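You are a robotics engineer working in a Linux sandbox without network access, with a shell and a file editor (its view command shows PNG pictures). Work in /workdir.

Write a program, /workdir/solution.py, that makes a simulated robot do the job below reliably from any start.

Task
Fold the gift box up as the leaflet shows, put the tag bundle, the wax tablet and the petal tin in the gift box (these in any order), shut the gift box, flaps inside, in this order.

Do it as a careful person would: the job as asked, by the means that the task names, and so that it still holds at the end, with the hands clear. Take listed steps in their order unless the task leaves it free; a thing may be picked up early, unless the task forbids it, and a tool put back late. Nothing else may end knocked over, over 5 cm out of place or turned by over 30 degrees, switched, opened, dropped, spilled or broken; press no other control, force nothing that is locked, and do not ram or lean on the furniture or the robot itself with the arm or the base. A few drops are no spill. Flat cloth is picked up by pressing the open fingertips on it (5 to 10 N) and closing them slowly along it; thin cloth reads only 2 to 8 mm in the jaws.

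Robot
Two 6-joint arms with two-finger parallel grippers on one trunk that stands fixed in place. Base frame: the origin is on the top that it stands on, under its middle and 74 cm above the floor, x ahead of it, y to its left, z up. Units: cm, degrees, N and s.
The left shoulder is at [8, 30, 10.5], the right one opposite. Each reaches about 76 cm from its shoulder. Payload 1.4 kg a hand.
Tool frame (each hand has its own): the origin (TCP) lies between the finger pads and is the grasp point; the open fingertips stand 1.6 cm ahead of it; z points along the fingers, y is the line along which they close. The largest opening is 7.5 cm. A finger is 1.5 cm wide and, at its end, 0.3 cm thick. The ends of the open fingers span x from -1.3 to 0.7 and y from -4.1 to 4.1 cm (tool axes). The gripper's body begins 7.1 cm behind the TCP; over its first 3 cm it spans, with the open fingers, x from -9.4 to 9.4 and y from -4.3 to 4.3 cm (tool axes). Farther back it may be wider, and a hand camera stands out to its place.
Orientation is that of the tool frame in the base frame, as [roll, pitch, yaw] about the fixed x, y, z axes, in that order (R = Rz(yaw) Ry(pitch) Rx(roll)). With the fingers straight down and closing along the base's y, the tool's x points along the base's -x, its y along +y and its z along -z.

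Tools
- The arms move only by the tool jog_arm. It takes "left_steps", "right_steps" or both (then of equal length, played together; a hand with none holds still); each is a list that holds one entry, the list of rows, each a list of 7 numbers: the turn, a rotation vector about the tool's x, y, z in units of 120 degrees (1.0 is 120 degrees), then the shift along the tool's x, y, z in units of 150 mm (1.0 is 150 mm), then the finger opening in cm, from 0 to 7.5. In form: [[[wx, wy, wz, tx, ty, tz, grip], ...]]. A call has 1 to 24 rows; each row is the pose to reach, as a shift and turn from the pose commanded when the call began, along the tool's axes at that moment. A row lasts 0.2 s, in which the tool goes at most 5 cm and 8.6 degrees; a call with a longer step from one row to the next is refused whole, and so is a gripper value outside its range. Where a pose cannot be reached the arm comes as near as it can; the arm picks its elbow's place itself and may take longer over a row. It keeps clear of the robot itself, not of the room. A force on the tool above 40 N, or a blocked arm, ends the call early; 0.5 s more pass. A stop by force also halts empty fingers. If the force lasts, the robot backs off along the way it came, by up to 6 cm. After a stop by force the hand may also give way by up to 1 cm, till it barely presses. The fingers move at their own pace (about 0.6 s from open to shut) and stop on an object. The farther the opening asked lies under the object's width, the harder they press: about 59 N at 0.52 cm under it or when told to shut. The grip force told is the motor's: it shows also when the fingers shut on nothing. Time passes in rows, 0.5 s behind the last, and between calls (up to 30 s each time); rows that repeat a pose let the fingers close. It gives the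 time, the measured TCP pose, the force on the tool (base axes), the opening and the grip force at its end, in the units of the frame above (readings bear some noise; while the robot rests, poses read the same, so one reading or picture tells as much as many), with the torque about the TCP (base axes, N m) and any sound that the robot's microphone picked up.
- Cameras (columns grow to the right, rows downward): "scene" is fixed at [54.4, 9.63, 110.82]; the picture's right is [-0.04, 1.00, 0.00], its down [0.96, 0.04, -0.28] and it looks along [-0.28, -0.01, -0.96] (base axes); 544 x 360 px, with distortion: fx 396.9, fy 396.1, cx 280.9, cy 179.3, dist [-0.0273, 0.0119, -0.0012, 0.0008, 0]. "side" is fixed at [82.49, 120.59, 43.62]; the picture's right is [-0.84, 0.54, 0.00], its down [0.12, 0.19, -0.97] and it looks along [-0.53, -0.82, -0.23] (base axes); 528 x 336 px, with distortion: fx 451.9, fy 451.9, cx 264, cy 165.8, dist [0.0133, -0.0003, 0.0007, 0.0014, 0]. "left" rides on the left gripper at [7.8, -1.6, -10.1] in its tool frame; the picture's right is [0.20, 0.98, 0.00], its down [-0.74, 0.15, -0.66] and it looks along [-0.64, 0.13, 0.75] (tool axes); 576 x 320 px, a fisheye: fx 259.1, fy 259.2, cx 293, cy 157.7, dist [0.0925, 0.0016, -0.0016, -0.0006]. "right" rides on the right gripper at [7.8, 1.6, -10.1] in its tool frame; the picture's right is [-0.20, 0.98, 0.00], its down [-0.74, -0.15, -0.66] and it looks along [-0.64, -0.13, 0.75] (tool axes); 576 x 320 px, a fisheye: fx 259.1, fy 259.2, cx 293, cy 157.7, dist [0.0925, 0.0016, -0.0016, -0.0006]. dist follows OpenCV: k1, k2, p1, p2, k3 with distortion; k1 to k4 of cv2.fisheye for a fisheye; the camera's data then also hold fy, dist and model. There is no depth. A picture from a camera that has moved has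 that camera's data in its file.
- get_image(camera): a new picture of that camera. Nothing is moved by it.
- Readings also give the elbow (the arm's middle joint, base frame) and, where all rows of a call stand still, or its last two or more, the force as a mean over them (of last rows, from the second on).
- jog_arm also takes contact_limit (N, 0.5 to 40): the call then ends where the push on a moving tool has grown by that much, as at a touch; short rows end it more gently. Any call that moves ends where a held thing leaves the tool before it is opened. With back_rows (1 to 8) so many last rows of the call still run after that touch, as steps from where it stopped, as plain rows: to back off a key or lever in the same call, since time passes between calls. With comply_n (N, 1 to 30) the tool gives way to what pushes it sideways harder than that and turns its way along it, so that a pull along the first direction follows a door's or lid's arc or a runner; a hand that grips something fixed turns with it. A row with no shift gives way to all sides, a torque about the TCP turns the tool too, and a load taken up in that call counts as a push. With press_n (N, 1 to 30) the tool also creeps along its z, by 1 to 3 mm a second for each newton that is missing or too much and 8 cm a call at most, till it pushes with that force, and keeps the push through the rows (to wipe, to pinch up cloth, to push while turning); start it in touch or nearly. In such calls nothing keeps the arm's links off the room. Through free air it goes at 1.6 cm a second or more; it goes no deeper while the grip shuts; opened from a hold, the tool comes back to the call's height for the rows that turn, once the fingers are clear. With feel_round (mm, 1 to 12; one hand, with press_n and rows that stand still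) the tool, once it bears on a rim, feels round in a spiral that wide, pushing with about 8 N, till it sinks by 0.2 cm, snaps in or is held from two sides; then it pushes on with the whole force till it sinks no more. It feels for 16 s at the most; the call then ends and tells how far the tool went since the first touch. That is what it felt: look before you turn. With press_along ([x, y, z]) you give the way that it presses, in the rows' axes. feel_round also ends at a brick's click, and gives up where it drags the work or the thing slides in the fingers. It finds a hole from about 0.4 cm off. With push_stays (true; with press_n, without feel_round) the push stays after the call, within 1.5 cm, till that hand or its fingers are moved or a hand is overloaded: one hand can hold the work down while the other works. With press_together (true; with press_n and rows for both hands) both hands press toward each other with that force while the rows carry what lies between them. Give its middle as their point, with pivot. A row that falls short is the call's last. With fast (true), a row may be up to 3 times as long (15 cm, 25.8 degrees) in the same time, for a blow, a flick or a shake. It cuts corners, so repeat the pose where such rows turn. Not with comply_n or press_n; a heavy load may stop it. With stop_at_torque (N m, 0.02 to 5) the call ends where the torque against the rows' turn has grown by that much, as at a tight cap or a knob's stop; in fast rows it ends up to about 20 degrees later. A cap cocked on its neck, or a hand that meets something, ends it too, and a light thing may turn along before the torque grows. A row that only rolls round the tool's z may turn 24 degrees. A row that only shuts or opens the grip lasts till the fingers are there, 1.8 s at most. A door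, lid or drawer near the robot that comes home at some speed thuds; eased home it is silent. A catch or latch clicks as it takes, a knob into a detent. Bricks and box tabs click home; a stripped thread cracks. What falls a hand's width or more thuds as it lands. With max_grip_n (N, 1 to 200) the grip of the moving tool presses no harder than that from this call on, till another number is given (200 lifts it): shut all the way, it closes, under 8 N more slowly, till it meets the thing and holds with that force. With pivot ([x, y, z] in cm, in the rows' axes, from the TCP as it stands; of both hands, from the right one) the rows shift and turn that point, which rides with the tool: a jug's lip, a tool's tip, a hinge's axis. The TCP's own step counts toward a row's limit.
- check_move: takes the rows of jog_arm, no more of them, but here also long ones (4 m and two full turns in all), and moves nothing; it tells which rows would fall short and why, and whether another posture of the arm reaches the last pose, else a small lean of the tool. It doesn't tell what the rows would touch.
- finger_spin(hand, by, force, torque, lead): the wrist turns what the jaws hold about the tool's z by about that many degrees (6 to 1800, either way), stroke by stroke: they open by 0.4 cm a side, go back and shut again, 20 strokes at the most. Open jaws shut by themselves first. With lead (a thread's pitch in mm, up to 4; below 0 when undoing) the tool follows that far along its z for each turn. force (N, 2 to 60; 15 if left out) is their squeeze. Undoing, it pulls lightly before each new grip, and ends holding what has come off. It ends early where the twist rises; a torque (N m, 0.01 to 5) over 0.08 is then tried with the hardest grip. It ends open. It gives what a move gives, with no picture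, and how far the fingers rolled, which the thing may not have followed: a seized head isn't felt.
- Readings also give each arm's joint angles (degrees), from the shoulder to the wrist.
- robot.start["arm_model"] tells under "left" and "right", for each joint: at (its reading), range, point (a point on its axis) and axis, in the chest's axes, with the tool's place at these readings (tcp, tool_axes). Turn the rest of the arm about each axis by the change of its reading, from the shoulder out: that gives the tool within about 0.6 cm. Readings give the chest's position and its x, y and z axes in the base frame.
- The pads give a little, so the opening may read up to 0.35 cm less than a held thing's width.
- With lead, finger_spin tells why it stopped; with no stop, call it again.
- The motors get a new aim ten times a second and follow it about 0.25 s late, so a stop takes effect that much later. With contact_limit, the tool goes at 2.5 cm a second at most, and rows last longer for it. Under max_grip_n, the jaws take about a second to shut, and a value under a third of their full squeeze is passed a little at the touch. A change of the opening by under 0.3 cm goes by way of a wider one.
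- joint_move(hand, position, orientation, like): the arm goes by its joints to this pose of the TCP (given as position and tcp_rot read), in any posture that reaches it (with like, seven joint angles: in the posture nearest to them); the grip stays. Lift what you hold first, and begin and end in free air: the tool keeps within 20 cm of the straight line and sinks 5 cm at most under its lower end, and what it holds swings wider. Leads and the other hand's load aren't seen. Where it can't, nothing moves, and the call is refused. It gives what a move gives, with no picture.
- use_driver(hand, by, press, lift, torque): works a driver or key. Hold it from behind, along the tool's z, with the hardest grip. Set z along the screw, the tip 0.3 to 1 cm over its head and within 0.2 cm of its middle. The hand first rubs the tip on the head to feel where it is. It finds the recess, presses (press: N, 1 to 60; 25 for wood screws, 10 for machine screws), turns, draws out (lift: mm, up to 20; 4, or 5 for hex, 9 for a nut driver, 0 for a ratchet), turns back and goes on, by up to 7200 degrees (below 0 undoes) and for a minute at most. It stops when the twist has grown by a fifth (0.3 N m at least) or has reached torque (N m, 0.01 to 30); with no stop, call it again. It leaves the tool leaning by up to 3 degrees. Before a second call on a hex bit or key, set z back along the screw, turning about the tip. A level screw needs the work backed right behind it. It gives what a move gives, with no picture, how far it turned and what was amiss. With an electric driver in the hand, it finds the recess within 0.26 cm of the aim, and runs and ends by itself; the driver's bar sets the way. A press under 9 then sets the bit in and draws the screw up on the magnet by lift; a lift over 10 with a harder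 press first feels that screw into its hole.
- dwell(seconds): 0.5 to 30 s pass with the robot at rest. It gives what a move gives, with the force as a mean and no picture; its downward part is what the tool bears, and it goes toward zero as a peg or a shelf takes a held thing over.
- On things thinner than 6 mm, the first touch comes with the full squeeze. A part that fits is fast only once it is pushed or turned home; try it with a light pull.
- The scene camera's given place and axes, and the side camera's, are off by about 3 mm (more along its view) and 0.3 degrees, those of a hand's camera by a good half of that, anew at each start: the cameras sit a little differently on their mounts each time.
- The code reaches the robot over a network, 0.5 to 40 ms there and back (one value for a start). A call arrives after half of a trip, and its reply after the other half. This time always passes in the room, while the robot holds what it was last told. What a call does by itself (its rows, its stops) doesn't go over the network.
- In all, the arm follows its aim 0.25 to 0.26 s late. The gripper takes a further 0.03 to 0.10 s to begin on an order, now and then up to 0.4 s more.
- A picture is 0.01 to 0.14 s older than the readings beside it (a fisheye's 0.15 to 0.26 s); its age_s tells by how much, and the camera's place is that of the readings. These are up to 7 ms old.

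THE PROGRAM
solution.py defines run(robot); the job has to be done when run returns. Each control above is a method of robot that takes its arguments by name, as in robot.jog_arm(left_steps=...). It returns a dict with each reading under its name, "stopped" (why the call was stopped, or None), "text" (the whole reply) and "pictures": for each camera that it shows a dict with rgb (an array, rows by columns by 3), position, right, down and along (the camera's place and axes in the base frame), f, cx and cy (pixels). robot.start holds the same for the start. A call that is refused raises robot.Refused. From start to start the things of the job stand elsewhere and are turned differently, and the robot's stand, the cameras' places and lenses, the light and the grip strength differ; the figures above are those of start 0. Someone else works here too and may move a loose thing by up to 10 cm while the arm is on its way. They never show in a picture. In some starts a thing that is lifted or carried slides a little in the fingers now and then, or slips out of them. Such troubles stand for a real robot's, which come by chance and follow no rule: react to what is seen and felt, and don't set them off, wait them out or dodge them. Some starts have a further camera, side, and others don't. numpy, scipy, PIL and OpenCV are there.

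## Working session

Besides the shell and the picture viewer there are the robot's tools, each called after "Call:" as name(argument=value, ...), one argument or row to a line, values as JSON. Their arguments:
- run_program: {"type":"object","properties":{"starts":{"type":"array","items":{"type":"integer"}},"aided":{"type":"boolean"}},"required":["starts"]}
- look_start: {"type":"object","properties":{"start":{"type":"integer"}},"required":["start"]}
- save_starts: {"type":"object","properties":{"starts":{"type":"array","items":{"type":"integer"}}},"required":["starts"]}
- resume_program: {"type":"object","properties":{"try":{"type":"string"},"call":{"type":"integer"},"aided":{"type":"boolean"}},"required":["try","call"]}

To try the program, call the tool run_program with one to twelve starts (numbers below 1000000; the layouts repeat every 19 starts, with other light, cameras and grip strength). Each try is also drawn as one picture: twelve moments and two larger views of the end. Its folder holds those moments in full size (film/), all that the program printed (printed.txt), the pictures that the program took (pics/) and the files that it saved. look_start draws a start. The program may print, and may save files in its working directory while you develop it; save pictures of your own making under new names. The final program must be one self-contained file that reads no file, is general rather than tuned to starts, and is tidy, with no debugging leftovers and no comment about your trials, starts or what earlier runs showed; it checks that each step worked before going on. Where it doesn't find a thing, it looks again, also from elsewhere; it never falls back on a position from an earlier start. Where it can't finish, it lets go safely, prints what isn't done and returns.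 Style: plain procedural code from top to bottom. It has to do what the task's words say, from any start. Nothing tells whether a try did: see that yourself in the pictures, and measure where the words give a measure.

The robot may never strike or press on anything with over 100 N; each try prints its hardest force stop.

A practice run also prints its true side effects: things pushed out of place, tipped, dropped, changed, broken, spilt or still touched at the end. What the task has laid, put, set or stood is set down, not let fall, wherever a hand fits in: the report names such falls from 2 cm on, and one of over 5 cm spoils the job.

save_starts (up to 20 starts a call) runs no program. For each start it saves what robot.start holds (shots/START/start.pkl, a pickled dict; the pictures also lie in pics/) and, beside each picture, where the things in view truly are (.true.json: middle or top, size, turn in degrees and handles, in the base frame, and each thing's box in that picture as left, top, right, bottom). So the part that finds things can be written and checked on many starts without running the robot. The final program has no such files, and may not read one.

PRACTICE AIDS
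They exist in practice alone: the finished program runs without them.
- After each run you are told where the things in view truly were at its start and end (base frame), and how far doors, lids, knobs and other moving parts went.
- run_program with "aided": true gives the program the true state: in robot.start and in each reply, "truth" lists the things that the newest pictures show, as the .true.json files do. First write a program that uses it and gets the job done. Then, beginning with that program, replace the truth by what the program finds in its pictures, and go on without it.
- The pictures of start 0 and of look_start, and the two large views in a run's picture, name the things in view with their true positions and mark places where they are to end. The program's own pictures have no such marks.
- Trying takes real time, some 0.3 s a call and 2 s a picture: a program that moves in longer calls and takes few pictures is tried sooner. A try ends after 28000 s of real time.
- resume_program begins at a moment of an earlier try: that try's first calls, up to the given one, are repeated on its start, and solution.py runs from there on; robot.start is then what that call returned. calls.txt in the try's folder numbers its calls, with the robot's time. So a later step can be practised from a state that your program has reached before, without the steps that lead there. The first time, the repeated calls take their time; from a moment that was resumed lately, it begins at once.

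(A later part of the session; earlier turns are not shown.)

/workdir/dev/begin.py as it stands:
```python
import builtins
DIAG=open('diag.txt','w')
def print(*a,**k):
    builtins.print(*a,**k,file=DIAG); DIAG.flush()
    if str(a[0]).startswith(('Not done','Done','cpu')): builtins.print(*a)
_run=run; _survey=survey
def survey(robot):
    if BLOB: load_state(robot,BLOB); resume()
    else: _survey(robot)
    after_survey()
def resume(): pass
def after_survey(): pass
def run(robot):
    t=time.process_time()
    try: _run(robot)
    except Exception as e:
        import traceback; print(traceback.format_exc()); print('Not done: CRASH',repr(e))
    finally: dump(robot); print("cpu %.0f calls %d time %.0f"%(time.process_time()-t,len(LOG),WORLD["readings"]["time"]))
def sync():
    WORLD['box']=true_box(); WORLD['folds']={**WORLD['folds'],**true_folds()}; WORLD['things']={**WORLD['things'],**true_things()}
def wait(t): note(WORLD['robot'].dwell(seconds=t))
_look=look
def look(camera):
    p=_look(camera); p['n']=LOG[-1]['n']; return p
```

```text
start 22: the program ran to its end; ended at 681 s after 220 calls; force stops 0; side effects: none; picture: runs/050_start22/film.png
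truly, at the start (base frame, cm): gift box middle [22.0, 4.6, 0.2], turned 158.0 degrees; tag bundle middle [36.6, -23.2, 0.8], turned -82.0 degrees; gift box inside top [21.9, 4.4, 0.3], turned 158.0 degrees; wax tablet middle [38.6, -10.6, 0.8], turned 169.0 degrees; petal tin middle [2.1, 13.9, 0.9], turned 138.0 degrees; gift box inner wall middle [26.9, 17.0, 0.2], turned to -0.0 degrees (shut 90.0, open 0.0); gift box left lid wing middle [25.4, -14.6, 0.2], turned to 0.0 degrees (shut 90.0, open 0.0); gift box wall top middle [26.0, 14.7, 0.2], turned to -0.0 degrees (shut 90.0, open 0.0); gift box left front ear middle [35.6, 8.4, 0.2], turned to -0.0 degrees (shut 90.0, open 0.0); gift box front wall middle [25.1, 12.4, 0.2], turned to -0.0 degrees (shut 90.0, open 0.0); gift box left back ear middle [29.3, -7.3, 0.2], turned to 0.0 degrees (shut 90.0, open 0.0); gift box right front ear middle [14.7, 16.8, 0.2], turned to -0.0 degrees (shut 90.0, open 0.0); gift box lid flap middle [13.1, -17.5, 0.2], turned to 0.0 degrees (shut 90.0, open 0.0); gift box lid middle [15.9, -10.6, 0.2], turned to -0.0 degrees (shut 90.0, open 0.0); gift box left side middle [32.5, 0.4, 0.2], turned to 0.0 degrees (shut 90.0, open 0.0); gift box back wall middle [18.8, -3.2, 0.2], turned to -0.0 degrees (shut 90.0, open 0.0)
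truly, at the end (base frame, cm): gift box middle [28.6, 13.0, 0.2], turned 136.0 degrees; tag bundle middle [36.6, -23.2, 0.8], turned -82.0 degrees; gift box inside top [28.5, 12.9, 0.3], turned 136.0 degrees; wax tablet middle [38.6, -10.6, 0.8], turned 169.0 degrees; petal tin middle [2.1, 13.9, 0.9], turned 138.0 degrees; gift box inner wall middle [37.8, 22.7, 0.1], turned to -0.0 degrees (shut 90.0, open 0.0); gift box wall top middle [36.1, 20.9, 0.1], turned to -0.0 degrees (shut 90.0, open 0.0); gift box right front ear middle [28.1, 22.1, 2.5], turned to 81.8 degrees (shut 90.0, open 0.0); gift box front wall middle [34.4, 19.1, 0.2], turned to -0.1 degrees (shut 90.0, open 0.0); gift box left front ear middle [42.0, 12.0, 2.0], turned to -11.4 degrees (shut 90.0, open 0.0); gift box right side middle [21.8, 19.4, 2.3], turned to 84.8 degrees (shut 90.0, open 0.0); gift box left side middle [35.8, 6.1, 2.2], turned to 69.6 degrees (shut 90.0, open 0.0); gift box right back ear middle [19.3, 13.2, 2.5], turned to 82.5 degrees (shut 90.0, open 0.0); gift box left lid wing middle [24.6, -6.1, 0.2], turned to 0.5 degrees (shut 90.0, open 0.0); gift box left back ear middle [30.3, -0.2, 2.0], turned to -11.1 degrees (shut 90.0, open 0.0); gift box back wall middle [22.8, 6.9, 0.2], turned to 0.0 degrees (shut 90.0, open 0.0)
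truly, parts that move: gift box inner wall turns from 90 (shut) to 0 (open) degrees: -0 at the start, -0 to -0 on the way, -0 at the end; gift box left lid wing turns from 90 (shut) to 0 (open) degrees: 0 at the start, 0 to 0.5 on the way, 0.5 at the end; gift box wall top turns from 90 (shut) to 0 (open) degrees: -0 at the start, -0 to -0 on the way, -0 at the end; gift box left front ear turns from 90 (shut) to 0 (open) degrees: -0 at the start, -24.1 to -0 on the way, -11.4 at the end; gift box front wall turns from 90 (shut) to 0 (open) degrees: -0 at the start, -0.1 to -0 on the way, -0.1 at the end; gift box left back ear turns from 90 (shut) to 0 (open) degrees: 0 at the start, -24.1 to 1.2 on the way, -11.1 at the end; gift box right front ear turns from 90 (shut) to 0 (open) degrees: -0 at the start, -19.7 to 139.4 on the way, 81.8 at the end; gift box lid flap turns from 90 (shut) to 0 (open) degrees: 0 at the start, 0 to 0.2 on the way, 0.2 at the end
solution.py:29: RuntimeWarning: invalid value encountered in divide
  return v / np.linalg.norm(v)
Not done: could not turn an ear in.
cpu 259 calls 220 time 681

start 23: the program ran to its end; ended at 1480 s after 536 calls; force stops 0; side effects: none; picture: runs/050_start23/film.png
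truly, at the start (base frame, cm): gift box middle [21.1, -14.9, 0.2], turned 81.0 degrees; tag bundle middle [15.3, -48.8, 0.8], turned -97.0 degrees; gift box inside top [21.0, -14.9, 0.3], turned 81.0 degrees; wax tablet middle [22.0, -31.7, 0.8], turned 79.0 degrees; petal tin middle [16.4, 4.8, 0.9], turned 156.0 degrees; gift box left front ear middle [27.8, -27.4, 0.2], turned to -0.0 degrees (shut 90.0, open 0.0); gift box inner wall middle [34.3, -17.1, 0.2], turned to -0.0 degrees (shut 90.0, open 0.0); gift box wall top middle [31.9, -16.7, 0.2], turned to -0.0 degrees (shut 90.0, open 0.0); gift box front wall middle [29.5, -16.3, 0.2], turned to -0.0 degrees (shut 90.0, open 0.0); gift box left side middle [19.3, -26.1, 0.2], turned to 0.0 degrees (shut 90.0, open 0.0); gift box right front ear middle [31.5, -5.1, 0.2], turned to -0.0 degrees (shut 90.0, open 0.0); gift box left back ear middle [11.1, -24.7, 0.2], turned to 0.0 degrees (shut 90.0, open 0.0); gift box right side middle [23.0, -3.7, 0.2], turned to 0.0 degrees (shut 90.0, open 0.0); gift box back wall middle [12.8, -13.5, 0.2], turned to -0.0 degrees (shut 90.0, open 0.0); gift box right back ear middle [14.7, -2.4, 0.2], turned to 0.0 degrees (shut 90.0, open 0.0); gift box left lid wing middle [3.1, -22.3, 0.2], turned to 0.0 degrees (shut 90.0, open 0.0)
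truly, at the end (base frame, cm): gift box middle [24.1, 11.8, 0.2], turned -178.0 degrees; tag bundle middle [19.1, 11.3, 1.1], turned -178.0 degrees; gift box inside top [24.1, 11.6, 0.3], turned -178.0 degrees; wax tablet middle [29.4, 11.3, 1.1], turned 2.0 degrees; petal tin middle [24.7, 11.9, 1.2], turned 163.0 degrees; gift box left front ear middle [30.4, 18.0, 2.3], turned to 89.5 degrees (shut 90.0, open 0.0); gift box wall top middle [23.9, 17.8, 4.5], turned to 78.0 degrees (shut 90.0, open 0.0); gift box left lid wing middle [32.9, 11.7, 3.0], turned to 87.4 degrees (shut 90.0, open 0.0); gift box left side middle [33.3, 12.1, 2.3], turned to 89.5 degrees (shut 90.0, open 0.0); gift box front wall middle [23.9, 18.1, 2.3], turned to 89.5 degrees (shut 90.0, open 0.0); gift box lid flap middle [23.9, 16.9, 2.9], turned to 87.1 degrees (shut 90.0, open 0.0); gift box inner wall middle [23.9, 17.4, 2.5], turned to 100.9 degrees (shut 90.0, open 0.0); gift box lid middle [24.1, 11.1, 4.5], turned to 92.2 degrees (shut 90.0, open 0.0); gift box left back ear middle [31.0, 6.1, 2.3], turned to 89.3 degrees (shut 90.0, open 0.0); gift box right front ear middle [17.4, 17.5, 2.3], turned to 89.5 degrees (shut 90.0, open 0.0); gift box back wall middle [24.3, 5.4, 2.3], turned to 87.0 degrees (shut 90.0, open 0.0)
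truly, parts that move: gift box left front ear turns from 90 (shut) to 0 (open) degrees: -0 at the start, -10.7 to 140.6 on the way, 89.5 at the end; gift box inner wall turns from 90 (shut) to 0 (open) degrees: -0 at the start, -2.1 to 110.1 on the way, 100.9 at the end; gift box wall top turns from 90 (shut) to 0 (open) degrees: -0 at the start, -0 to 98.5 on the way, 78 at the end; gift box front wall turns from 90 (shut) to 0 (open) degrees: -0 at the start, -0.4 to 94.1 on the way, 89.5 at the end; gift box left side turns from 90 (shut) to 0 (open) degrees: 0 at the start, 0 to 139.5 on the way, 89.5 at the end; gift box right front ear turns from 90 (shut) to 0 (open) degrees: -0 at the start, -10.7 to 139.7 on the way, 89.5 at the end; gift box left back ear turns from 90 (shut) to 0 (open) degrees: 0 at the start, -10.7 to 139.3 on the way, 89.3 at the end; gift box right side turns from 90 (shut) to 0 (open) degrees: 0 at the start, 0 to 139.5 on the way, 89.5 at the end
Done: the gift box is folded, packed and shut.
cpu 388 calls 536 time 1480

start 24: the program ran to its end; ended at 1426 s after 519 calls; force stops 0; side effects: none; picture: runs/050_start24/film.png
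truly, at the start (base frame, cm): gift box middle [18.8, 7.8, 0.2], turned 93.0 degrees; tag bundle middle [0.9, -14.5, 0.8], turned -157.0 degrees; gift box inside top [18.6, 7.8, 0.3], turned 93.0 degrees; wax tablet middle [25.7, -12.2, 0.8], turned 90.0 degrees; petal tin middle [24.8, 28.4, 0.9], turned 87.0 degrees; gift box right front ear middle [26.9, 19.4, 0.2], turned to -0.0 degrees (shut 90.0, open 0.0); gift box inner wall middle [32.1, 8.3, 0.2], turned to -0.0 degrees (shut 90.0, open 0.0); gift box wall top middle [29.7, 8.2, 0.2], turned to -0.0 degrees (shut 90.0, open 0.0); gift box right side middle [18.3, 19.1, 0.2], turned to 0.0 degrees (shut 90.0, open 0.0); gift box front wall middle [27.2, 8.1, 0.2], turned to -0.0 degrees (shut 90.0, open 0.0); gift box left front ear middle [27.9, -3.1, 0.2], turned to -0.0 degrees (shut 90.0, open 0.0); gift box right back ear middle [9.9, 18.7, 0.2], turned to 0.0 degrees (shut 90.0, open 0.0); gift box left side middle [19.3, -3.5, 0.2], turned to 0.0 degrees (shut 90.0, open 0.0); gift box back wall middle [10.3, 7.4, 0.2], turned to -0.0 degrees (shut 90.0, open 0.0); gift box left back ear middle [10.9, -3.9, 0.2], turned to 0.0 degrees (shut 90.0, open 0.0); gift box right lid wing middle [1.7, 17.3, 0.2], turned to 0.0 degrees (shut 90.0, open 0.0)
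truly, at the end (base frame, cm): gift box middle [23.1, -9.4, 0.2], turned 0.0 degrees; gift box inside top [23.1, -9.2, 0.3], turned 0.0 degrees; wax tablet middle [17.5, -9.7, 1.1], turned -178.0 degrees; petal tin middle [22.7, -8.9, 1.2], turned 46.0 degrees; gift box right front ear middle [29.6, -15.3, 2.3], turned to 89.6 degrees (shut 90.0, open 0.0); gift box wall top middle [23.2, -15.4, 4.5], turned to 76.2 degrees (shut 90.0, open 0.0); gift box right side middle [32.3, -9.4, 2.3], turned to 89.7 degrees (shut 90.0, open 0.0); gift box front wall middle [23.2, -15.7, 2.3], turned to 89.5 degrees (shut 90.0, open 0.0); gift box right lid wing middle [31.9, -8.9, 2.7], turned to 87.5 degrees (shut 90.0, open 0.0); gift box inner wall middle [23.2, -15.0, 2.5], turned to 102.5 degrees (shut 90.0, open 0.0); gift box lid flap middle [23.2, -14.5, 2.4], turned to 85.3 degrees (shut 90.0, open 0.0); gift box lid middle [23.1, -8.7, 4.3], turned to 94.3 degrees (shut 90.0, open 0.0); gift box left front ear middle [16.7, -15.4, 2.3], turned to 89.6 degrees (shut 90.0, open 0.0); gift box right back ear middle [29.8, -3.4, 2.3], turned to 89.3 degrees (shut 90.0, open 0.0); gift box back wall middle [23.1, -3.0, 2.3], turned to 87.1 degrees (shut 90.0, open 0.0); gift box left lid wing middle [14.4, -9.0, 2.7], turned to 87.5 degrees (shut 90.0, open 0.0)
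truly, parts that move: gift box right front ear turns from 90 (shut) to 0 (open) degrees: -0 at the start, -17.9 to 139.8 on the way, 89.6 at the end; gift box inner wall turns from 90 (shut) to 0 (open) degrees: -0 at the start, -1.6 to 110.8 on the way, 102.5 at the end; gift box wall top turns from 90 (shut) to 0 (open) degrees: -0 at the start, -0 to 98.2 on the way, 76.2 at the end; gift box right side turns from 90 (shut) to 0 (open) degrees: 0 at the start, 0 to 142.3 on the way, 89.7 at the end; gift box front wall turns from 90 (shut) to 0 (open) degrees: -0 at the start, -0 to 94.3 on the way, 89.5 at the end; gift box left front ear turns from 90 (shut) to 0 (open) degrees: -0 at the start, -8.5 to 140 on the way, 89.6 at the end; gift box right back ear turns from 90 (shut) to 0 (open) degrees: 0 at the start, -17.9 to 139.5 on the way, 89.3 at the end; gift box left side turns from 90 (shut) to 0 (open) degrees: 0 at the start, 0 to 138.4 on the way, 89.7 at the end
Not done: could not shut the lid.
cpu 315 calls 519 time 1426

start 25: the program ran to its end; ended at 1146 s after 365 calls; force stops 1, the hardest at 40 N; side effects: gift box flap is still touched; picture: runs/050_start25/film.png
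truly, at the start (base frame, cm): gift box middle [18.5, -9.0, 0.2], turned 89.0 degrees; tag bundle middle [24.5, -36.4, 0.8], turned -45.0 degrees; gift box inside top [18.3, -9.0, 0.3], turned 89.0 degrees; wax tablet middle [17.9, -48.0, 0.8], turned -111.0 degrees; petal tin middle [17.5, 13.9, 0.9], turned -156.0 degrees; gift box left front ear middle [26.8, -20.5, 0.2], turned to -0.0 degrees (shut 90.0, open 0.0); gift box inner wall middle [31.8, -9.3, 0.2], turned to -0.0 degrees (shut 90.0, open 0.0); gift box wall top middle [29.4, -9.3, 0.2], turned to -0.0 degrees (shut 90.0, open 0.0); gift box left side middle [18.2, -20.3, 0.2], turned to 0.0 degrees (shut 90.0, open 0.0); gift box front wall middle [26.9, -9.2, 0.2], turned to -0.0 degrees (shut 90.0, open 0.0); gift box right front ear middle [27.3, 2.1, 0.2], turned to -0.0 degrees (shut 90.0, open 0.0); gift box left back ear middle [9.8, -20.1, 0.2], turned to 0.0 degrees (shut 90.0, open 0.0); gift box right side middle [18.7, 2.3, 0.2], turned to 0.0 degrees (shut 90.0, open 0.0); gift box back wall middle [10.0, -8.8, 0.2], turned to -0.0 degrees (shut 90.0, open 0.0); gift box left lid wing middle [1.6, -18.9, 0.2], turned to 0.0 degrees (shut 90.0, open 0.0); gift box right back ear middle [10.4, 2.5, 0.2], turned to 0.0 degrees (shut 90.0, open 0.0)
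truly, at the end (base frame, cm): gift box middle [29.4, 1.0, 1.0], turned 91.0 degrees; tag bundle middle [24.5, -36.4, 0.8], turned -45.0 degrees; gift box inside top [29.2, 1.0, 1.1], turned 91.0 degrees; wax tablet middle [17.9, -48.0, 0.8], turned -111.0 degrees; petal tin middle [23.7, 20.0, 0.9], turned -111.0 degrees; gift box right front ear middle [34.8, 7.6, 4.0], turned to 89.5 degrees (shut 90.0, open 0.0); gift box right side middle [28.9, 10.2, 3.1], turned to 88.7 degrees (shut 90.0, open 0.0); gift box left side middle [29.2, -8.2, 3.1], turned to 88.7 degrees (shut 90.0, open 0.0); gift box left front ear middle [35.1, -5.4, 4.0], turned to 89.5 degrees (shut 90.0, open 0.0); gift box wall top middle [34.7, 1.1, 6.1], turned to 77.9 degrees (shut 90.0, open 0.0); gift box front wall middle [35.3, 1.1, 4.0], turned to 89.5 degrees (shut 90.0, open 0.0); gift box inner wall middle [34.6, 1.1, 4.0], turned to 101.0 degrees (shut 90.0, open 0.0); gift box right back ear middle [22.8, 7.7, 2.3], turned to 82.7 degrees (shut 90.0, open 0.0); gift box left back ear middle [23.0, -5.9, 2.3], turned to 82.8 degrees (shut 90.0, open 0.0); gift box left lid wing middle [13.1, -9.6, 1.7], turned to 0.8 degrees (shut 90.0, open 0.0); gift box right lid wing middle [12.8, 11.0, 1.7], turned to 1.3 degrees (shut 90.0, open 0.0)
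truly, parts that move: gift box left front ear turns from 90 (shut) to 0 (open) degrees: -0 at the start, -13.9 to 139.8 on the way, 89.5 at the end; gift box inner wall turns from 90 (shut) to 0 (open) degrees: -0 at the start, -1.8 to 110.2 on the way, 101 at the end; gift box wall top turns from 90 (shut) to 0 (open) degrees: -0 at the start, -0 to 96.1 on the way, 77.9 at the end; gift box left side turns from 90 (shut) to 0 (open) degrees: 0 at the start, 0 to 141 on the way, 88.7 at the end; gift box front wall turns from 90 (shut) to 0 (open) degrees: -0 at the start, -0.3 to 93.3 on the way, 89.5 at the end; gift box right front ear turns from 90 (shut) to 0 (open) degrees: -0 at the start, -19.2 to 139.9 on the way, 89.5 at the end; gift box left back ear turns from 90 (shut) to 0 (open) degrees: 0 at the start, -13.9 to 139.6 on the way, 82.8 at the end; gift box right side turns from 90 (shut) to 0 (open) degrees: 0 at the start, 0 to 142.8 on the way, 88.7 at the end
Not done: could not raise the back wall.
cpu 241 calls 365 time 1146

start 30: the program ran to its end; ended at 1196 s after 402 calls; force stops 0; side effects: none; picture: runs/050_start30/film.png
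truly, at the start (base frame, cm): gift box middle [20.6, 9.5, 0.2], turned 82.0 degrees; tag bundle middle [14.6, -21.1, 0.8], turned -28.0 degrees; gift box inside top [20.5, 9.5, 0.3], turned 82.0 degrees; wax tablet middle [24.2, -16.4, 0.8], turned 177.0 degrees; petal tin middle [22.1, 30.1, 0.9], turned -129.0 degrees; gift box right front ear middle [30.7, 19.5, 0.2], turned to -0.0 degrees (shut 90.0, open 0.0); gift box right side middle [22.2, 20.7, 0.2], turned to 0.0 degrees (shut 90.0, open 0.0); gift box inner wall middle [33.9, 7.7, 0.2], turned to -0.0 degrees (shut 90.0, open 0.0); gift box wall top middle [31.4, 8.0, 0.2], turned to -0.0 degrees (shut 90.0, open 0.0); gift box front wall middle [29.0, 8.3, 0.2], turned to -0.0 degrees (shut 90.0, open 0.0); gift box right back ear middle [13.9, 21.8, 0.2], turned to 0.0 degrees (shut 90.0, open 0.0); gift box left front ear middle [27.7, -2.9, 0.2], turned to -0.0 degrees (shut 90.0, open 0.0); gift box back wall middle [12.3, 10.6, 0.2], turned to -0.0 degrees (shut 90.0, open 0.0); gift box left side middle [19.1, -1.7, 0.2], turned to 0.0 degrees (shut 90.0, open 0.0); gift box right lid wing middle [5.6, 21.9, 0.2], turned to 0.0 degrees (shut 90.0, open 0.0); gift box lid middle [4.4, 11.7, 0.2], turned to -0.0 degrees (shut 90.0, open 0.0)
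truly, at the end (base frame, cm): gift box middle [18.7, -9.2, 0.2], turned -15.0 degrees; tag bundle middle [6.4, -21.3, 0.8], turned -33.0 degrees; gift box inside top [18.8, -9.0, 0.3], turned -15.0 degrees; wax tablet middle [13.7, -7.6, 1.1], turned 166.0 degrees; petal tin middle [22.1, 30.1, 0.9], turned -129.0 degrees; gift box right front ear middle [23.5, -16.6, 2.4], turned to 89.5 degrees (shut 90.0, open 0.0); gift box right side middle [27.6, -11.5, 2.3], turned to 88.6 degrees (shut 90.0, open 0.0); gift box lid flap middle [23.4, 8.7, 11.1], turned to 72.2 degrees (shut 90.0, open 0.0); gift box wall top middle [17.2, -15.0, 4.5], turned to 78.8 degrees (shut 90.0, open 0.0); gift box right lid wing middle [30.7, 1.8, 7.5], turned to 85.2 degrees (shut 90.0, open 0.0); gift box front wall middle [17.1, -15.3, 2.3], turned to 89.4 degrees (shut 90.0, open 0.0); gift box inner wall middle [17.3, -14.6, 2.5], turned to 100.1 degrees (shut 90.0, open 0.0); gift box right back ear middle [26.8, -4.9, 2.3], turned to 83.3 degrees (shut 90.0, open 0.0); gift box lid middle [22.3, 4.7, 6.1], turned to -0.1 degrees (shut 90.0, open 0.0); gift box left lid wing middle [13.6, 6.3, 7.5], turned to 85.2 degrees (shut 90.0, open 0.0); gift box left front ear middle [10.9, -13.3, 2.4], turned to 89.6 degrees (shut 90.0, open 0.0)
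truly, parts that move: gift box right front ear turns from 90 (shut) to 0 (open) degrees: -0 at the start, -19.3 to 139.9 on the way, 89.5 at the end; gift box right side turns from 90 (shut) to 0 (open) degrees: 0 at the start, 0 to 142.8 on the way, 88.6 at the end; gift box inner wall turns from 90 (shut) to 0 (open) degrees: -0 at the start, -1.3 to 109.5 on the way, 100.1 at the end; gift box wall top turns from 90 (shut) to 0 (open) degrees: -0 at the start, -0 to 98.4 on the way, 78.8 at the end; gift box front wall turns from 90 (shut) to 0 (open) degrees: -0 at the start, -0.2 to 93.3 on the way, 89.4 at the end; gift box right back ear turns from 90 (shut) to 0 (open) degrees: 0 at the start, -19.3 to 139.3 on the way, 83.3 at the end; gift box left front ear turns from 90 (shut) to 0 (open) degrees: -0 at the start, -14.7 to 139.9 on the way, 89.6 at the end; gift box back wall turns from 90 (shut) to 0 (open) degrees: -0 at the start, -0.8 to 88.1 on the way, 36 at the end
Not done: could not put the tag bundle in.
cpu 312 calls 402 time 1196

start 31: the program ran to its end; ended at 413 s after 136 calls; force stops 0; side effects: none; picture: runs/050_start31/film.png
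truly, at the start (base frame, cm): gift box middle [24.0, 2.7, 0.2], turned 124.0 degrees; tag bundle middle [46.6, -12.0, 0.8], turned -105.0 degrees; gift box inside top [23.8, 2.6, 0.3], turned 124.0 degrees; wax tablet middle [34.7, -14.6, 0.8], turned -45.0 degrees; petal tin middle [-0.7, 21.2, 0.9], turned 75.0 degrees; gift box right front ear middle [24.9, 16.9, 0.2], turned to -0.0 degrees (shut 90.0, open 0.0); gift box inner wall middle [35.1, 10.1, 0.2], turned to -0.0 degrees (shut 90.0, open 0.0); gift box wall top middle [33.1, 8.7, 0.2], turned to -0.0 degrees (shut 90.0, open 0.0); gift box front wall middle [31.0, 7.4, 0.2], turned to -0.0 degrees (shut 90.0, open 0.0); gift box left back ear middle [23.3, -11.3, 0.2], turned to 0.0 degrees (shut 90.0, open 0.0); gift box left side middle [30.2, -6.7, 0.2], turned to 0.0 degrees (shut 90.0, open 0.0); gift box left front ear middle [37.4, -1.9, 0.2], turned to -0.0 degrees (shut 90.0, open 0.0); gift box left lid wing middle [15.8, -15.0, 0.2], turned to 0.0 degrees (shut 90.0, open 0.0); gift box right side middle [17.7, 12.1, 0.2], turned to 0.0 degrees (shut 90.0, open 0.0); gift box back wall middle [17.0, -1.9, 0.2], turned to -0.0 degrees (shut 90.0, open 0.0); gift box right back ear middle [10.8, 7.5, 0.2], turned to 0.0 degrees (shut 90.0, open 0.0)
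truly, at the end (base frame, cm): gift box middle [30.3, 10.4, 0.2], turned 128.0 degrees; tag bundle middle [46.6, -12.0, 0.8], turned -105.0 degrees; gift box inside top [30.2, 10.3, 0.3], turned 128.0 degrees; wax tablet middle [34.7, -14.6, 0.8], turned -45.0 degrees; petal tin middle [-0.7, 21.2, 0.9], turned 75.0 degrees; gift box right front ear middle [31.1, 23.5, 2.3], turned to -11.6 degrees (shut 90.0, open 0.0); gift box inner wall middle [40.9, 18.6, 0.2], turned to -0.0 degrees (shut 90.0, open 0.0); gift box wall top middle [38.9, 17.1, 0.2], turned to -0.0 degrees (shut 90.0, open 0.0); gift box front wall middle [37.0, 15.6, 0.2], turned to 0.0 degrees (shut 90.0, open 0.0); gift box right side middle [24.6, 17.8, 2.3], turned to 86.5 degrees (shut 90.0, open 0.0); gift box left front ear middle [44.0, 6.8, 0.2], turned to -0.0 degrees (shut 90.0, open 0.0); gift box left lid wing middle [23.4, -7.8, 0.2], turned to 0.1 degrees (shut 90.0, open 0.0); gift box left back ear middle [30.5, -3.6, 0.2], turned to 0.2 degrees (shut 90.0, open 0.0); gift box right back ear middle [17.7, 13.1, 2.3], turned to -11.6 degrees (shut 90.0, open 0.0); gift box left side middle [37.2, 1.5, 0.2], turned to 0.6 degrees (shut 90.0, open 0.0); gift box back wall middle [23.6, 5.3, 0.2], turned to 0.0 degrees (shut 90.0, open 0.0)
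truly, parts that move: gift box right front ear turns from 90 (shut) to 0 (open) degrees: -0 at the start, -25.6 to -0 on the way, -11.6 at the end; gift box inner wall turns from 90 (shut) to 0 (open) degrees: -0 at the start, -0 to -0 on the way, -0 at the end; gift box wall top turns from 90 (shut) to 0 (open) degrees: -0 at the start, -0 to -0 on the way, -0 at the end; gift box front wall turns from 90 (shut) to 0 (open) degrees: -0 at the start, -0.1 to 0.1 on the way, 0 at the end; gift box left back ear turns from 90 (shut) to 0 (open) degrees: 0 at the start, 0 to 0.2 on the way, 0.2 at the end; gift box left side turns from 90 (shut) to 0 (open) degrees: 0 at the start, 0 to 0.6 on the way, 0.6 at the end; gift box left front ear turns from 90 (shut) to 0 (open) degrees: -0 at the start, -0 to -0 on the way, -0 at the end; gift box left lid wing turns from 90 (shut) to 0 (open) degrees: 0 at the start, 0 to 0.1 on the way, 0.1 at the end
Not done: could not raise a side.
cpu 221 calls 136 time 412

start 32: the program ran to its end; ended at 1135 s after 380 calls; force stops 0; side effects: gift box flap is still touched; picture: runs/050_start32/film.png
truly, at the start (base frame, cm): gift box middle [15.8, -12.0, 0.2], turned 86.0 degrees; tag bundle middle [6.2, -45.0, 0.8], turned -109.0 degrees; gift box inside top [15.6, -11.9, 0.3], turned 86.0 degrees; wax tablet middle [19.0, -43.2, 0.8], turned -172.0 degrees; petal tin middle [21.8, 8.9, 0.9], turned -160.0 degrees; gift box left front ear middle [23.5, -23.9, 0.2], turned to -0.0 degrees (shut 90.0, open 0.0); gift box inner wall middle [29.1, -13.0, 0.2], turned to -0.0 degrees (shut 90.0, open 0.0); gift box wall top middle [26.6, -12.8, 0.2], turned to -0.0 degrees (shut 90.0, open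 0.0); gift box front wall middle [24.2, -12.6, 0.2], turned to -0.0 degrees (shut 90.0, open 0.0); gift box left side middle [14.9, -23.2, 0.2], turned to 0.0 degrees (shut 90.0, open 0.0); gift box right front ear middle [25.2, -1.4, 0.2], turned to -0.0 degrees (shut 90.0, open 0.0); gift box left back ear middle [6.6, -22.6, 0.2], turned to 0.0 degrees (shut 90.0, open 0.0); gift box right side middle [16.6, -0.7, 0.2], turned to 0.0 degrees (shut 90.0, open 0.0); gift box back wall middle [7.4, -11.3, 0.2], turned to -0.0 degrees (shut 90.0, open 0.0); gift box left lid wing middle [-1.6, -20.9, 0.2], turned to 0.0 degrees (shut 90.0, open 0.0); gift box right back ear middle [8.3, -0.1, 0.2], turned to 0.0 degrees (shut 90.0, open 0.0)
truly, at the end (base frame, cm): gift box middle [28.9, -0.1, 1.0], turned 92.0 degrees; tag bundle middle [6.2, -45.0, 0.8], turned -109.0 degrees; gift box inside top [28.7, -0.2, 1.2], turned 92.0 degrees; wax tablet middle [19.0, -43.2, 0.8], turned -172.0 degrees; petal tin middle [24.5, 17.4, 0.9], turned -159.0 degrees; gift box right front ear middle [34.2, 6.6, 4.1], turned to 89.5 degrees (shut 90.0, open 0.0); gift box right side middle [28.2, 9.0, 3.2], turned to 88.7 degrees (shut 90.0, open 0.0); gift box left side middle [29.0, -9.3, 3.2], turned to 88.7 degrees (shut 90.0, open 0.0); gift box left front ear middle [34.8, -6.4, 4.1], turned to 89.5 degrees (shut 90.0, open 0.0); gift box wall top middle [34.2, 0.1, 6.2], turned to 79.2 degrees (shut 90.0, open 0.0); gift box front wall middle [34.8, 0.1, 4.1], turned to 89.4 degrees (shut 90.0, open 0.0); gift box inner wall middle [34.1, 0.1, 4.1], turned to 99.7 degrees (shut 90.0, open 0.0); gift box left back ear middle [22.7, -7.2, 2.3], turned to 82.8 degrees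 (shut 90.0, open 0.0); gift box right back ear middle [22.2, 6.3, 2.3], turned to 82.7 degrees (shut 90.0, open 0.0); gift box left lid wing middle [13.0, -11.1, 1.7], turned to 0.7 degrees (shut 90.0, open 0.0); gift box right lid wing middle [12.1, 9.4, 1.7], turned to 1.0 degrees (shut 90.0, open 0.0)
truly, parts that move: gift box left front ear turns from 90 (shut) to 0 (open) degrees: -0 at the start, -19.8 to 139.7 on the way, 89.5 at the end; gift box inner wall turns from 90 (shut) to 0 (open) degrees: -0 at the start, -1.9 to 109.7 on the way, 99.7 at the end; gift box wall top turns from 90 (shut) to 0 (open) degrees: -0 at the start, -0 to 97.3 on the way, 79.2 at the end; gift box front wall turns from 90 (shut) to 0 (open) degrees: -0 at the start, -0.4 to 93.3 on the way, 89.4 at the end; gift box left side turns from 90 (shut) to 0 (open) degrees: 0 at the start, 0 to 143 on the way, 88.7 at the end; gift box right front ear turns from 90 (shut) to 0 (open) degrees: -0 at the start, -12.3 to 140.3 on the way, 89.5 at the end; gift box left back ear turns from 90 (shut) to 0 (open) degrees: 0 at the start, -19.8 to 139.4 on the way, 82.8 at the end; gift box right side turns from 90 (shut) to 0 (open) degrees: 0 at the start, 0 to 140.3 on the way, 88.7 at the end
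Not done: could not raise the back wall.
cpu 245 calls 380 time 1134

start 34: the program ran to its end; ended at 1098 s after 362 calls; force stops 1, the hardest at 40 N; side effects: none; picture: runs/050_start34/film.png
truly, at the start (base frame, cm): gift box middle [21.9, 13.4, 0.2], turned 89.0 degrees; tag bundle middle [21.4, -16.5, 0.8], turned 172.0 degrees; gift box inside top [21.7, 13.4, 0.3], turned 89.0 degrees; wax tablet middle [12.3, -13.4, 0.8], turned 111.0 degrees; petal tin middle [10.9, 45.0, 0.9], turned -37.0 degrees; gift box right front ear middle [30.8, 24.5, 0.2], turned to -0.0 degrees (shut 90.0, open 0.0); gift box inner wall middle [35.2, 13.1, 0.2], turned to -0.0 degrees (shut 90.0, open 0.0); gift box wall top middle [32.8, 13.1, 0.2], turned to -0.0 degrees (shut 90.0, open 0.0); gift box right side middle [22.1, 24.7, 0.2], turned to 0.0 degrees (shut 90.0, open 0.0); gift box front wall middle [30.3, 13.2, 0.2], turned to -0.0 degrees (shut 90.0, open 0.0); gift box right back ear middle [13.8, 24.9, 0.2], turned to 0.0 degrees (shut 90.0, open 0.0); gift box left front ear middle [30.2, 1.9, 0.2], turned to -0.0 degrees (shut 90.0, open 0.0); gift box back wall middle [13.4, 13.6, 0.2], turned to -0.0 degrees (shut 90.0, open 0.0); gift box left side middle [21.6, 2.1, 0.2], turned to 0.0 degrees (shut 90.0, open 0.0); gift box right lid wing middle [5.5, 24.0, 0.2], turned to 0.0 degrees (shut 90.0, open 0.0); gift box lid middle [5.5, 13.8, 0.2], turned to -0.0 degrees (shut 90.0, open 0.0)
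truly, at the end (base frame, cm): gift box middle [25.5, 3.5, 4.1], turned 85.0 degrees; tag bundle middle [21.4, -16.5, 0.8], turned 172.0 degrees; gift box inside top [25.3, 3.6, 4.1], turned 85.0 degrees; wax tablet middle [12.3, -13.4, 0.8], turned 111.0 degrees; petal tin middle [10.9, 45.0, 0.9], turned -37.0 degrees; gift box right front ear middle [29.4, 9.7, 9.5], turned to 89.5 degrees (shut 90.0, open 0.0); gift box right side middle [25.0, 12.8, 5.8], turned to 88.8 degrees (shut 90.0, open 0.0); gift box left front ear middle [28.2, -3.2, 9.5], turned to 89.5 degrees (shut 90.0, open 0.0); gift box front wall middle [29.1, 3.2, 9.7], turned to 89.4 degrees (shut 90.0, open 0.0); gift box wall top middle [27.4, 3.4, 11.2], turned to 80.3 degrees (shut 90.0, open 0.0); gift box inner wall middle [28.4, 3.3, 9.4], turned to 98.6 degrees (shut 90.0, open 0.0); gift box left side middle [23.3, -5.5, 5.8], turned to 88.8 degrees (shut 90.0, open 0.0); gift box right back ear middle [20.0, 10.8, 1.9], turned to 84.0 degrees (shut 90.0, open 0.0); gift box right lid wing middle [11.3, 15.2, 0.2], turned to 1.4 degrees (shut 90.0, open 0.0); gift box left back ear middle [18.7, -2.6, 1.9], turned to 84.0 degrees (shut 90.0, open 0.0); gift box back wall middle [18.5, 4.2, 0.2], turned to 38.9 degrees (shut 90.0, open 0.0)
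truly, parts that move: gift box right front ear turns from 90 (shut) to 0 (open) degrees: -0 at the start, -20.9 to 140.6 on the way, 89.5 at the end; gift box inner wall turns from 90 (shut) to 0 (open) degrees: -0 at the start, -1.7 to 109.8 on the way, 98.6 at the end; gift box wall top turns from 90 (shut) to 0 (open) degrees: -0 at the start, -0 to 98.9 on the way, 80.3 at the end; gift box right side turns from 90 (shut) to 0 (open) degrees: 0 at the start, 0 to 143.4 on the way, 88.8 at the end; gift box front wall turns from 90 (shut) to 0 (open) degrees: -0 at the start, -0.4 to 92.5 on the way, 89.4 at the end; gift box right back ear turns from 90 (shut) to 0 (open) degrees: 0 at the start, -20.9 to 139.6 on the way, 84 at the end; gift box left front ear turns from 90 (shut) to 0 (open) degrees: -0 at the start, -14.7 to 140.1 on the way, 89.5 at the end; gift box back wall turns from 90 (shut) to 0 (open) degrees: -0 at the start, -1.5 to 90 on the way, 38.9 at the end
Not done: could not raise the back wall.
cpu 308 calls 362 time 1098

start 37: the program ran to its end; ended at 369 s after 136 calls; force stops 0; side effects: none; picture: runs/050_start37/film.png
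truly, at the start (base frame, cm): gift box middle [19.2, -14.6, 0.2], turned 83.0 degrees; tag bundle middle [13.8, -47.8, 0.8], turned 23.0 degrees; gift box inside top [19.1, -14.5, 0.3], turned 83.0 degrees; wax tablet middle [26.4, -34.3, 0.8], turned -168.0 degrees; petal tin middle [23.9, 14.9, 0.9], turned 148.0 degrees; gift box left front ear middle [26.4, -26.8, 0.2], turned to -0.0 degrees (shut 90.0, open 0.0); gift box inner wall middle [32.5, -16.2, 0.2], turned to -0.0 degrees (shut 90.0, open 0.0); gift box wall top middle [30.1, -15.9, 0.2], turned to -0.0 degrees (shut 90.0, open 0.0); gift box front wall middle [27.6, -15.6, 0.2], turned to -0.0 degrees (shut 90.0, open 0.0); gift box left side middle [17.9, -25.8, 0.2], turned to 0.0 degrees (shut 90.0, open 0.0); gift box right front ear middle [29.2, -4.4, 0.2], turned to -0.0 degrees (shut 90.0, open 0.0); gift box left back ear middle [9.6, -24.7, 0.2], turned to 0.0 degrees (shut 90.0, open 0.0); gift box right side middle [20.6, -3.3, 0.2], turned to 0.0 degrees (shut 90.0, open 0.0); gift box back wall middle [10.9, -13.5, 0.2], turned to -0.0 degrees (shut 90.0, open 0.0); gift box right back ear middle [12.3, -2.3, 0.2], turned to 0.0 degrees (shut 90.0, open 0.0); gift box left lid wing middle [1.5, -22.8, 0.2], turned to 0.0 degrees (shut 90.0, open 0.0)
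truly, at the end (base frame, cm): gift box middle [28.5, 0.3, 0.2], turned 87.0 degrees; tag bundle middle [13.8, -47.8, 0.8], turned 23.0 degrees; gift box inside top [28.4, 0.3, 0.3], turned 87.0 degrees; wax tablet middle [26.4, -34.3, 0.8], turned -168.0 degrees; petal tin middle [23.7, 21.0, 0.9], turned 147.0 degrees; gift box right front ear middle [37.6, 9.6, 2.3], turned to -9.3 degrees (shut 90.0, open 0.0); gift box left front ear middle [36.6, -11.4, 0.2], turned to 0.1 degrees (shut 90.0, open 0.0); gift box right side middle [29.0, 9.6, 2.3], turned to 85.5 degrees (shut 90.0, open 0.0); gift box left side middle [27.9, -11.0, 0.2], turned to 0.3 degrees (shut 90.0, open 0.0); gift box right back ear middle [20.7, 10.4, 2.3], turned to -9.3 degrees (shut 90.0, open 0.0); gift box left back ear middle [19.6, -10.5, 0.2], turned to 0.3 degrees (shut 90.0, open 0.0); gift box wall top middle [39.4, -0.3, 0.1], turned to -0.0 degrees (shut 90.0, open 0.0); gift box front wall middle [36.9, -0.1, 0.1], turned to -0.3 degrees (shut 90.0, open 0.0); gift box inner wall middle [41.9, -0.4, 0.1], turned to -0.0 degrees (shut 90.0, open 0.0); gift box right lid wing middle [12.5, 11.4, 0.2], turned to -0.0 degrees (shut 90.0, open 0.0); gift box back wall middle [20.1, 0.7, 0.2], turned to -0.0 degrees (shut 90.0, open 0.0)
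truly, parts that move: gift box left front ear turns from 90 (shut) to 0 (open) degrees: -0 at the start, -0 to 0.1 on the way, 0.1 at the end; gift box inner wall turns from 90 (shut) to 0 (open) degrees: -0 at the start, -0 to -0 on the way, -0 at the end; gift box wall top turns from 90 (shut) to 0 (open) degrees: -0 at the start, -0 to -0 on the way, -0 at the end; gift box front wall turns from 90 (shut) to 0 (open) degrees: -0 at the start, -0.3 to -0 on the way, -0.3 at the end; gift box left side turns from 90 (shut) to 0 (open) degrees: 0 at the start, 0 to 0.3 on the way, 0.3 at the end; gift box right front ear turns from 90 (shut) to 0 (open) degrees: -0 at the start, -22 to -0 on the way, -9.3 at the end; gift box left back ear turns from 90 (shut) to 0 (open) degrees: 0 at the start, 0 to 0.3 on the way, 0.3 at the end; gift box right side turns from 90 (shut) to 0 (open) degrees: 0 at the start, 0 to 143.8 on the way, 85.5 at the end
Not done: could not raise a side.
cpu 262 calls 136 time 369
```

```bash
cd /workdir; ls; wc -l src/*.py; cat dev/sum.sh; cat dev/mk.sh
```

```text
__pycache__
dev
pics
runs
shots
solution.py
src
src_ctx6
src_ctx7
src_ctx8
start0
v
    98 src/a_geom.py
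   266 src/b_arm.py
   361 src/c_see.py
   240 src/d_plan.py
    91 src/dbg.py
   179 src/e_track.py
   376 src/f_fold.py
   360 src/g_job.py
  1971 total
#!/bin/bash
# sum.sh RUNGLOB : compact log; V=1 adds the looks, V=2 all
P="after |FAILED|Not done|Done|short|stopped|leant|Traceback|Error|^cpu|  reach|UNSEEN|left the|heard"
[ "$V" = 1 ] && P="$P| see |share|rehearse|resync"; [ "$V" = 2 ] && P="."
for r in "$@"; do for d in /workdir/runs/${r}*; do echo "== ${d##*/}"; grep -E "$P" $d/diag.txt | awk -v a=${A:-0} -v b=${B:-99999} '{if (match($0,/\[[0-9]+\] /)) n=substr($0,RSTART+1,RLENGTH-3)+0; if(n>=a&&n<=b)print}' | sed -E '/ see /!s/(FE|BE|S)[+-]=(8[0-9]|9[0-9]) ?//g; s/ FW=(8[7-9]|9[01]) WT=[78][0-9] IW=(9|10)[0-9]//; s/move the box within reach/move/; s/after //; s/ the / /g; s/([ (-])0\.([0-9])/\1.\2/g; s/  +/ /g' | cut -c1-${W:-140}; done; done
#!/bin/bash
# mk.sh experiment [run call]  -> solution.py (dev build); run+call embed the program state for resume_program
cd /workdir
cat src/[a-m]_*.py src/dbg.py dev/begin.py dev/$1.py > solution.py
if [ -n "$2" ]; then python3 - $2 $3 >> solution.py <<'PY'
import pickle,sys,glob,base64
L=pickle.load(open(sorted(glob.glob('runs/%s'%sys.argv[1]) or glob.glob('runs/%s*'%sys.argv[1]))[-1]+'/log.pkl','rb'))['log']
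e=[e for e in L if e['n']==int(sys.argv[2])][0]
print("BLOB='%s'"%base64.b64encode(pickle.dumps({k:e[k] for k in ('arm','world','n')})).decode())
PY
else echo "BLOB=None" >> solution.py; fi
python3 -m py_compile solution.py
```

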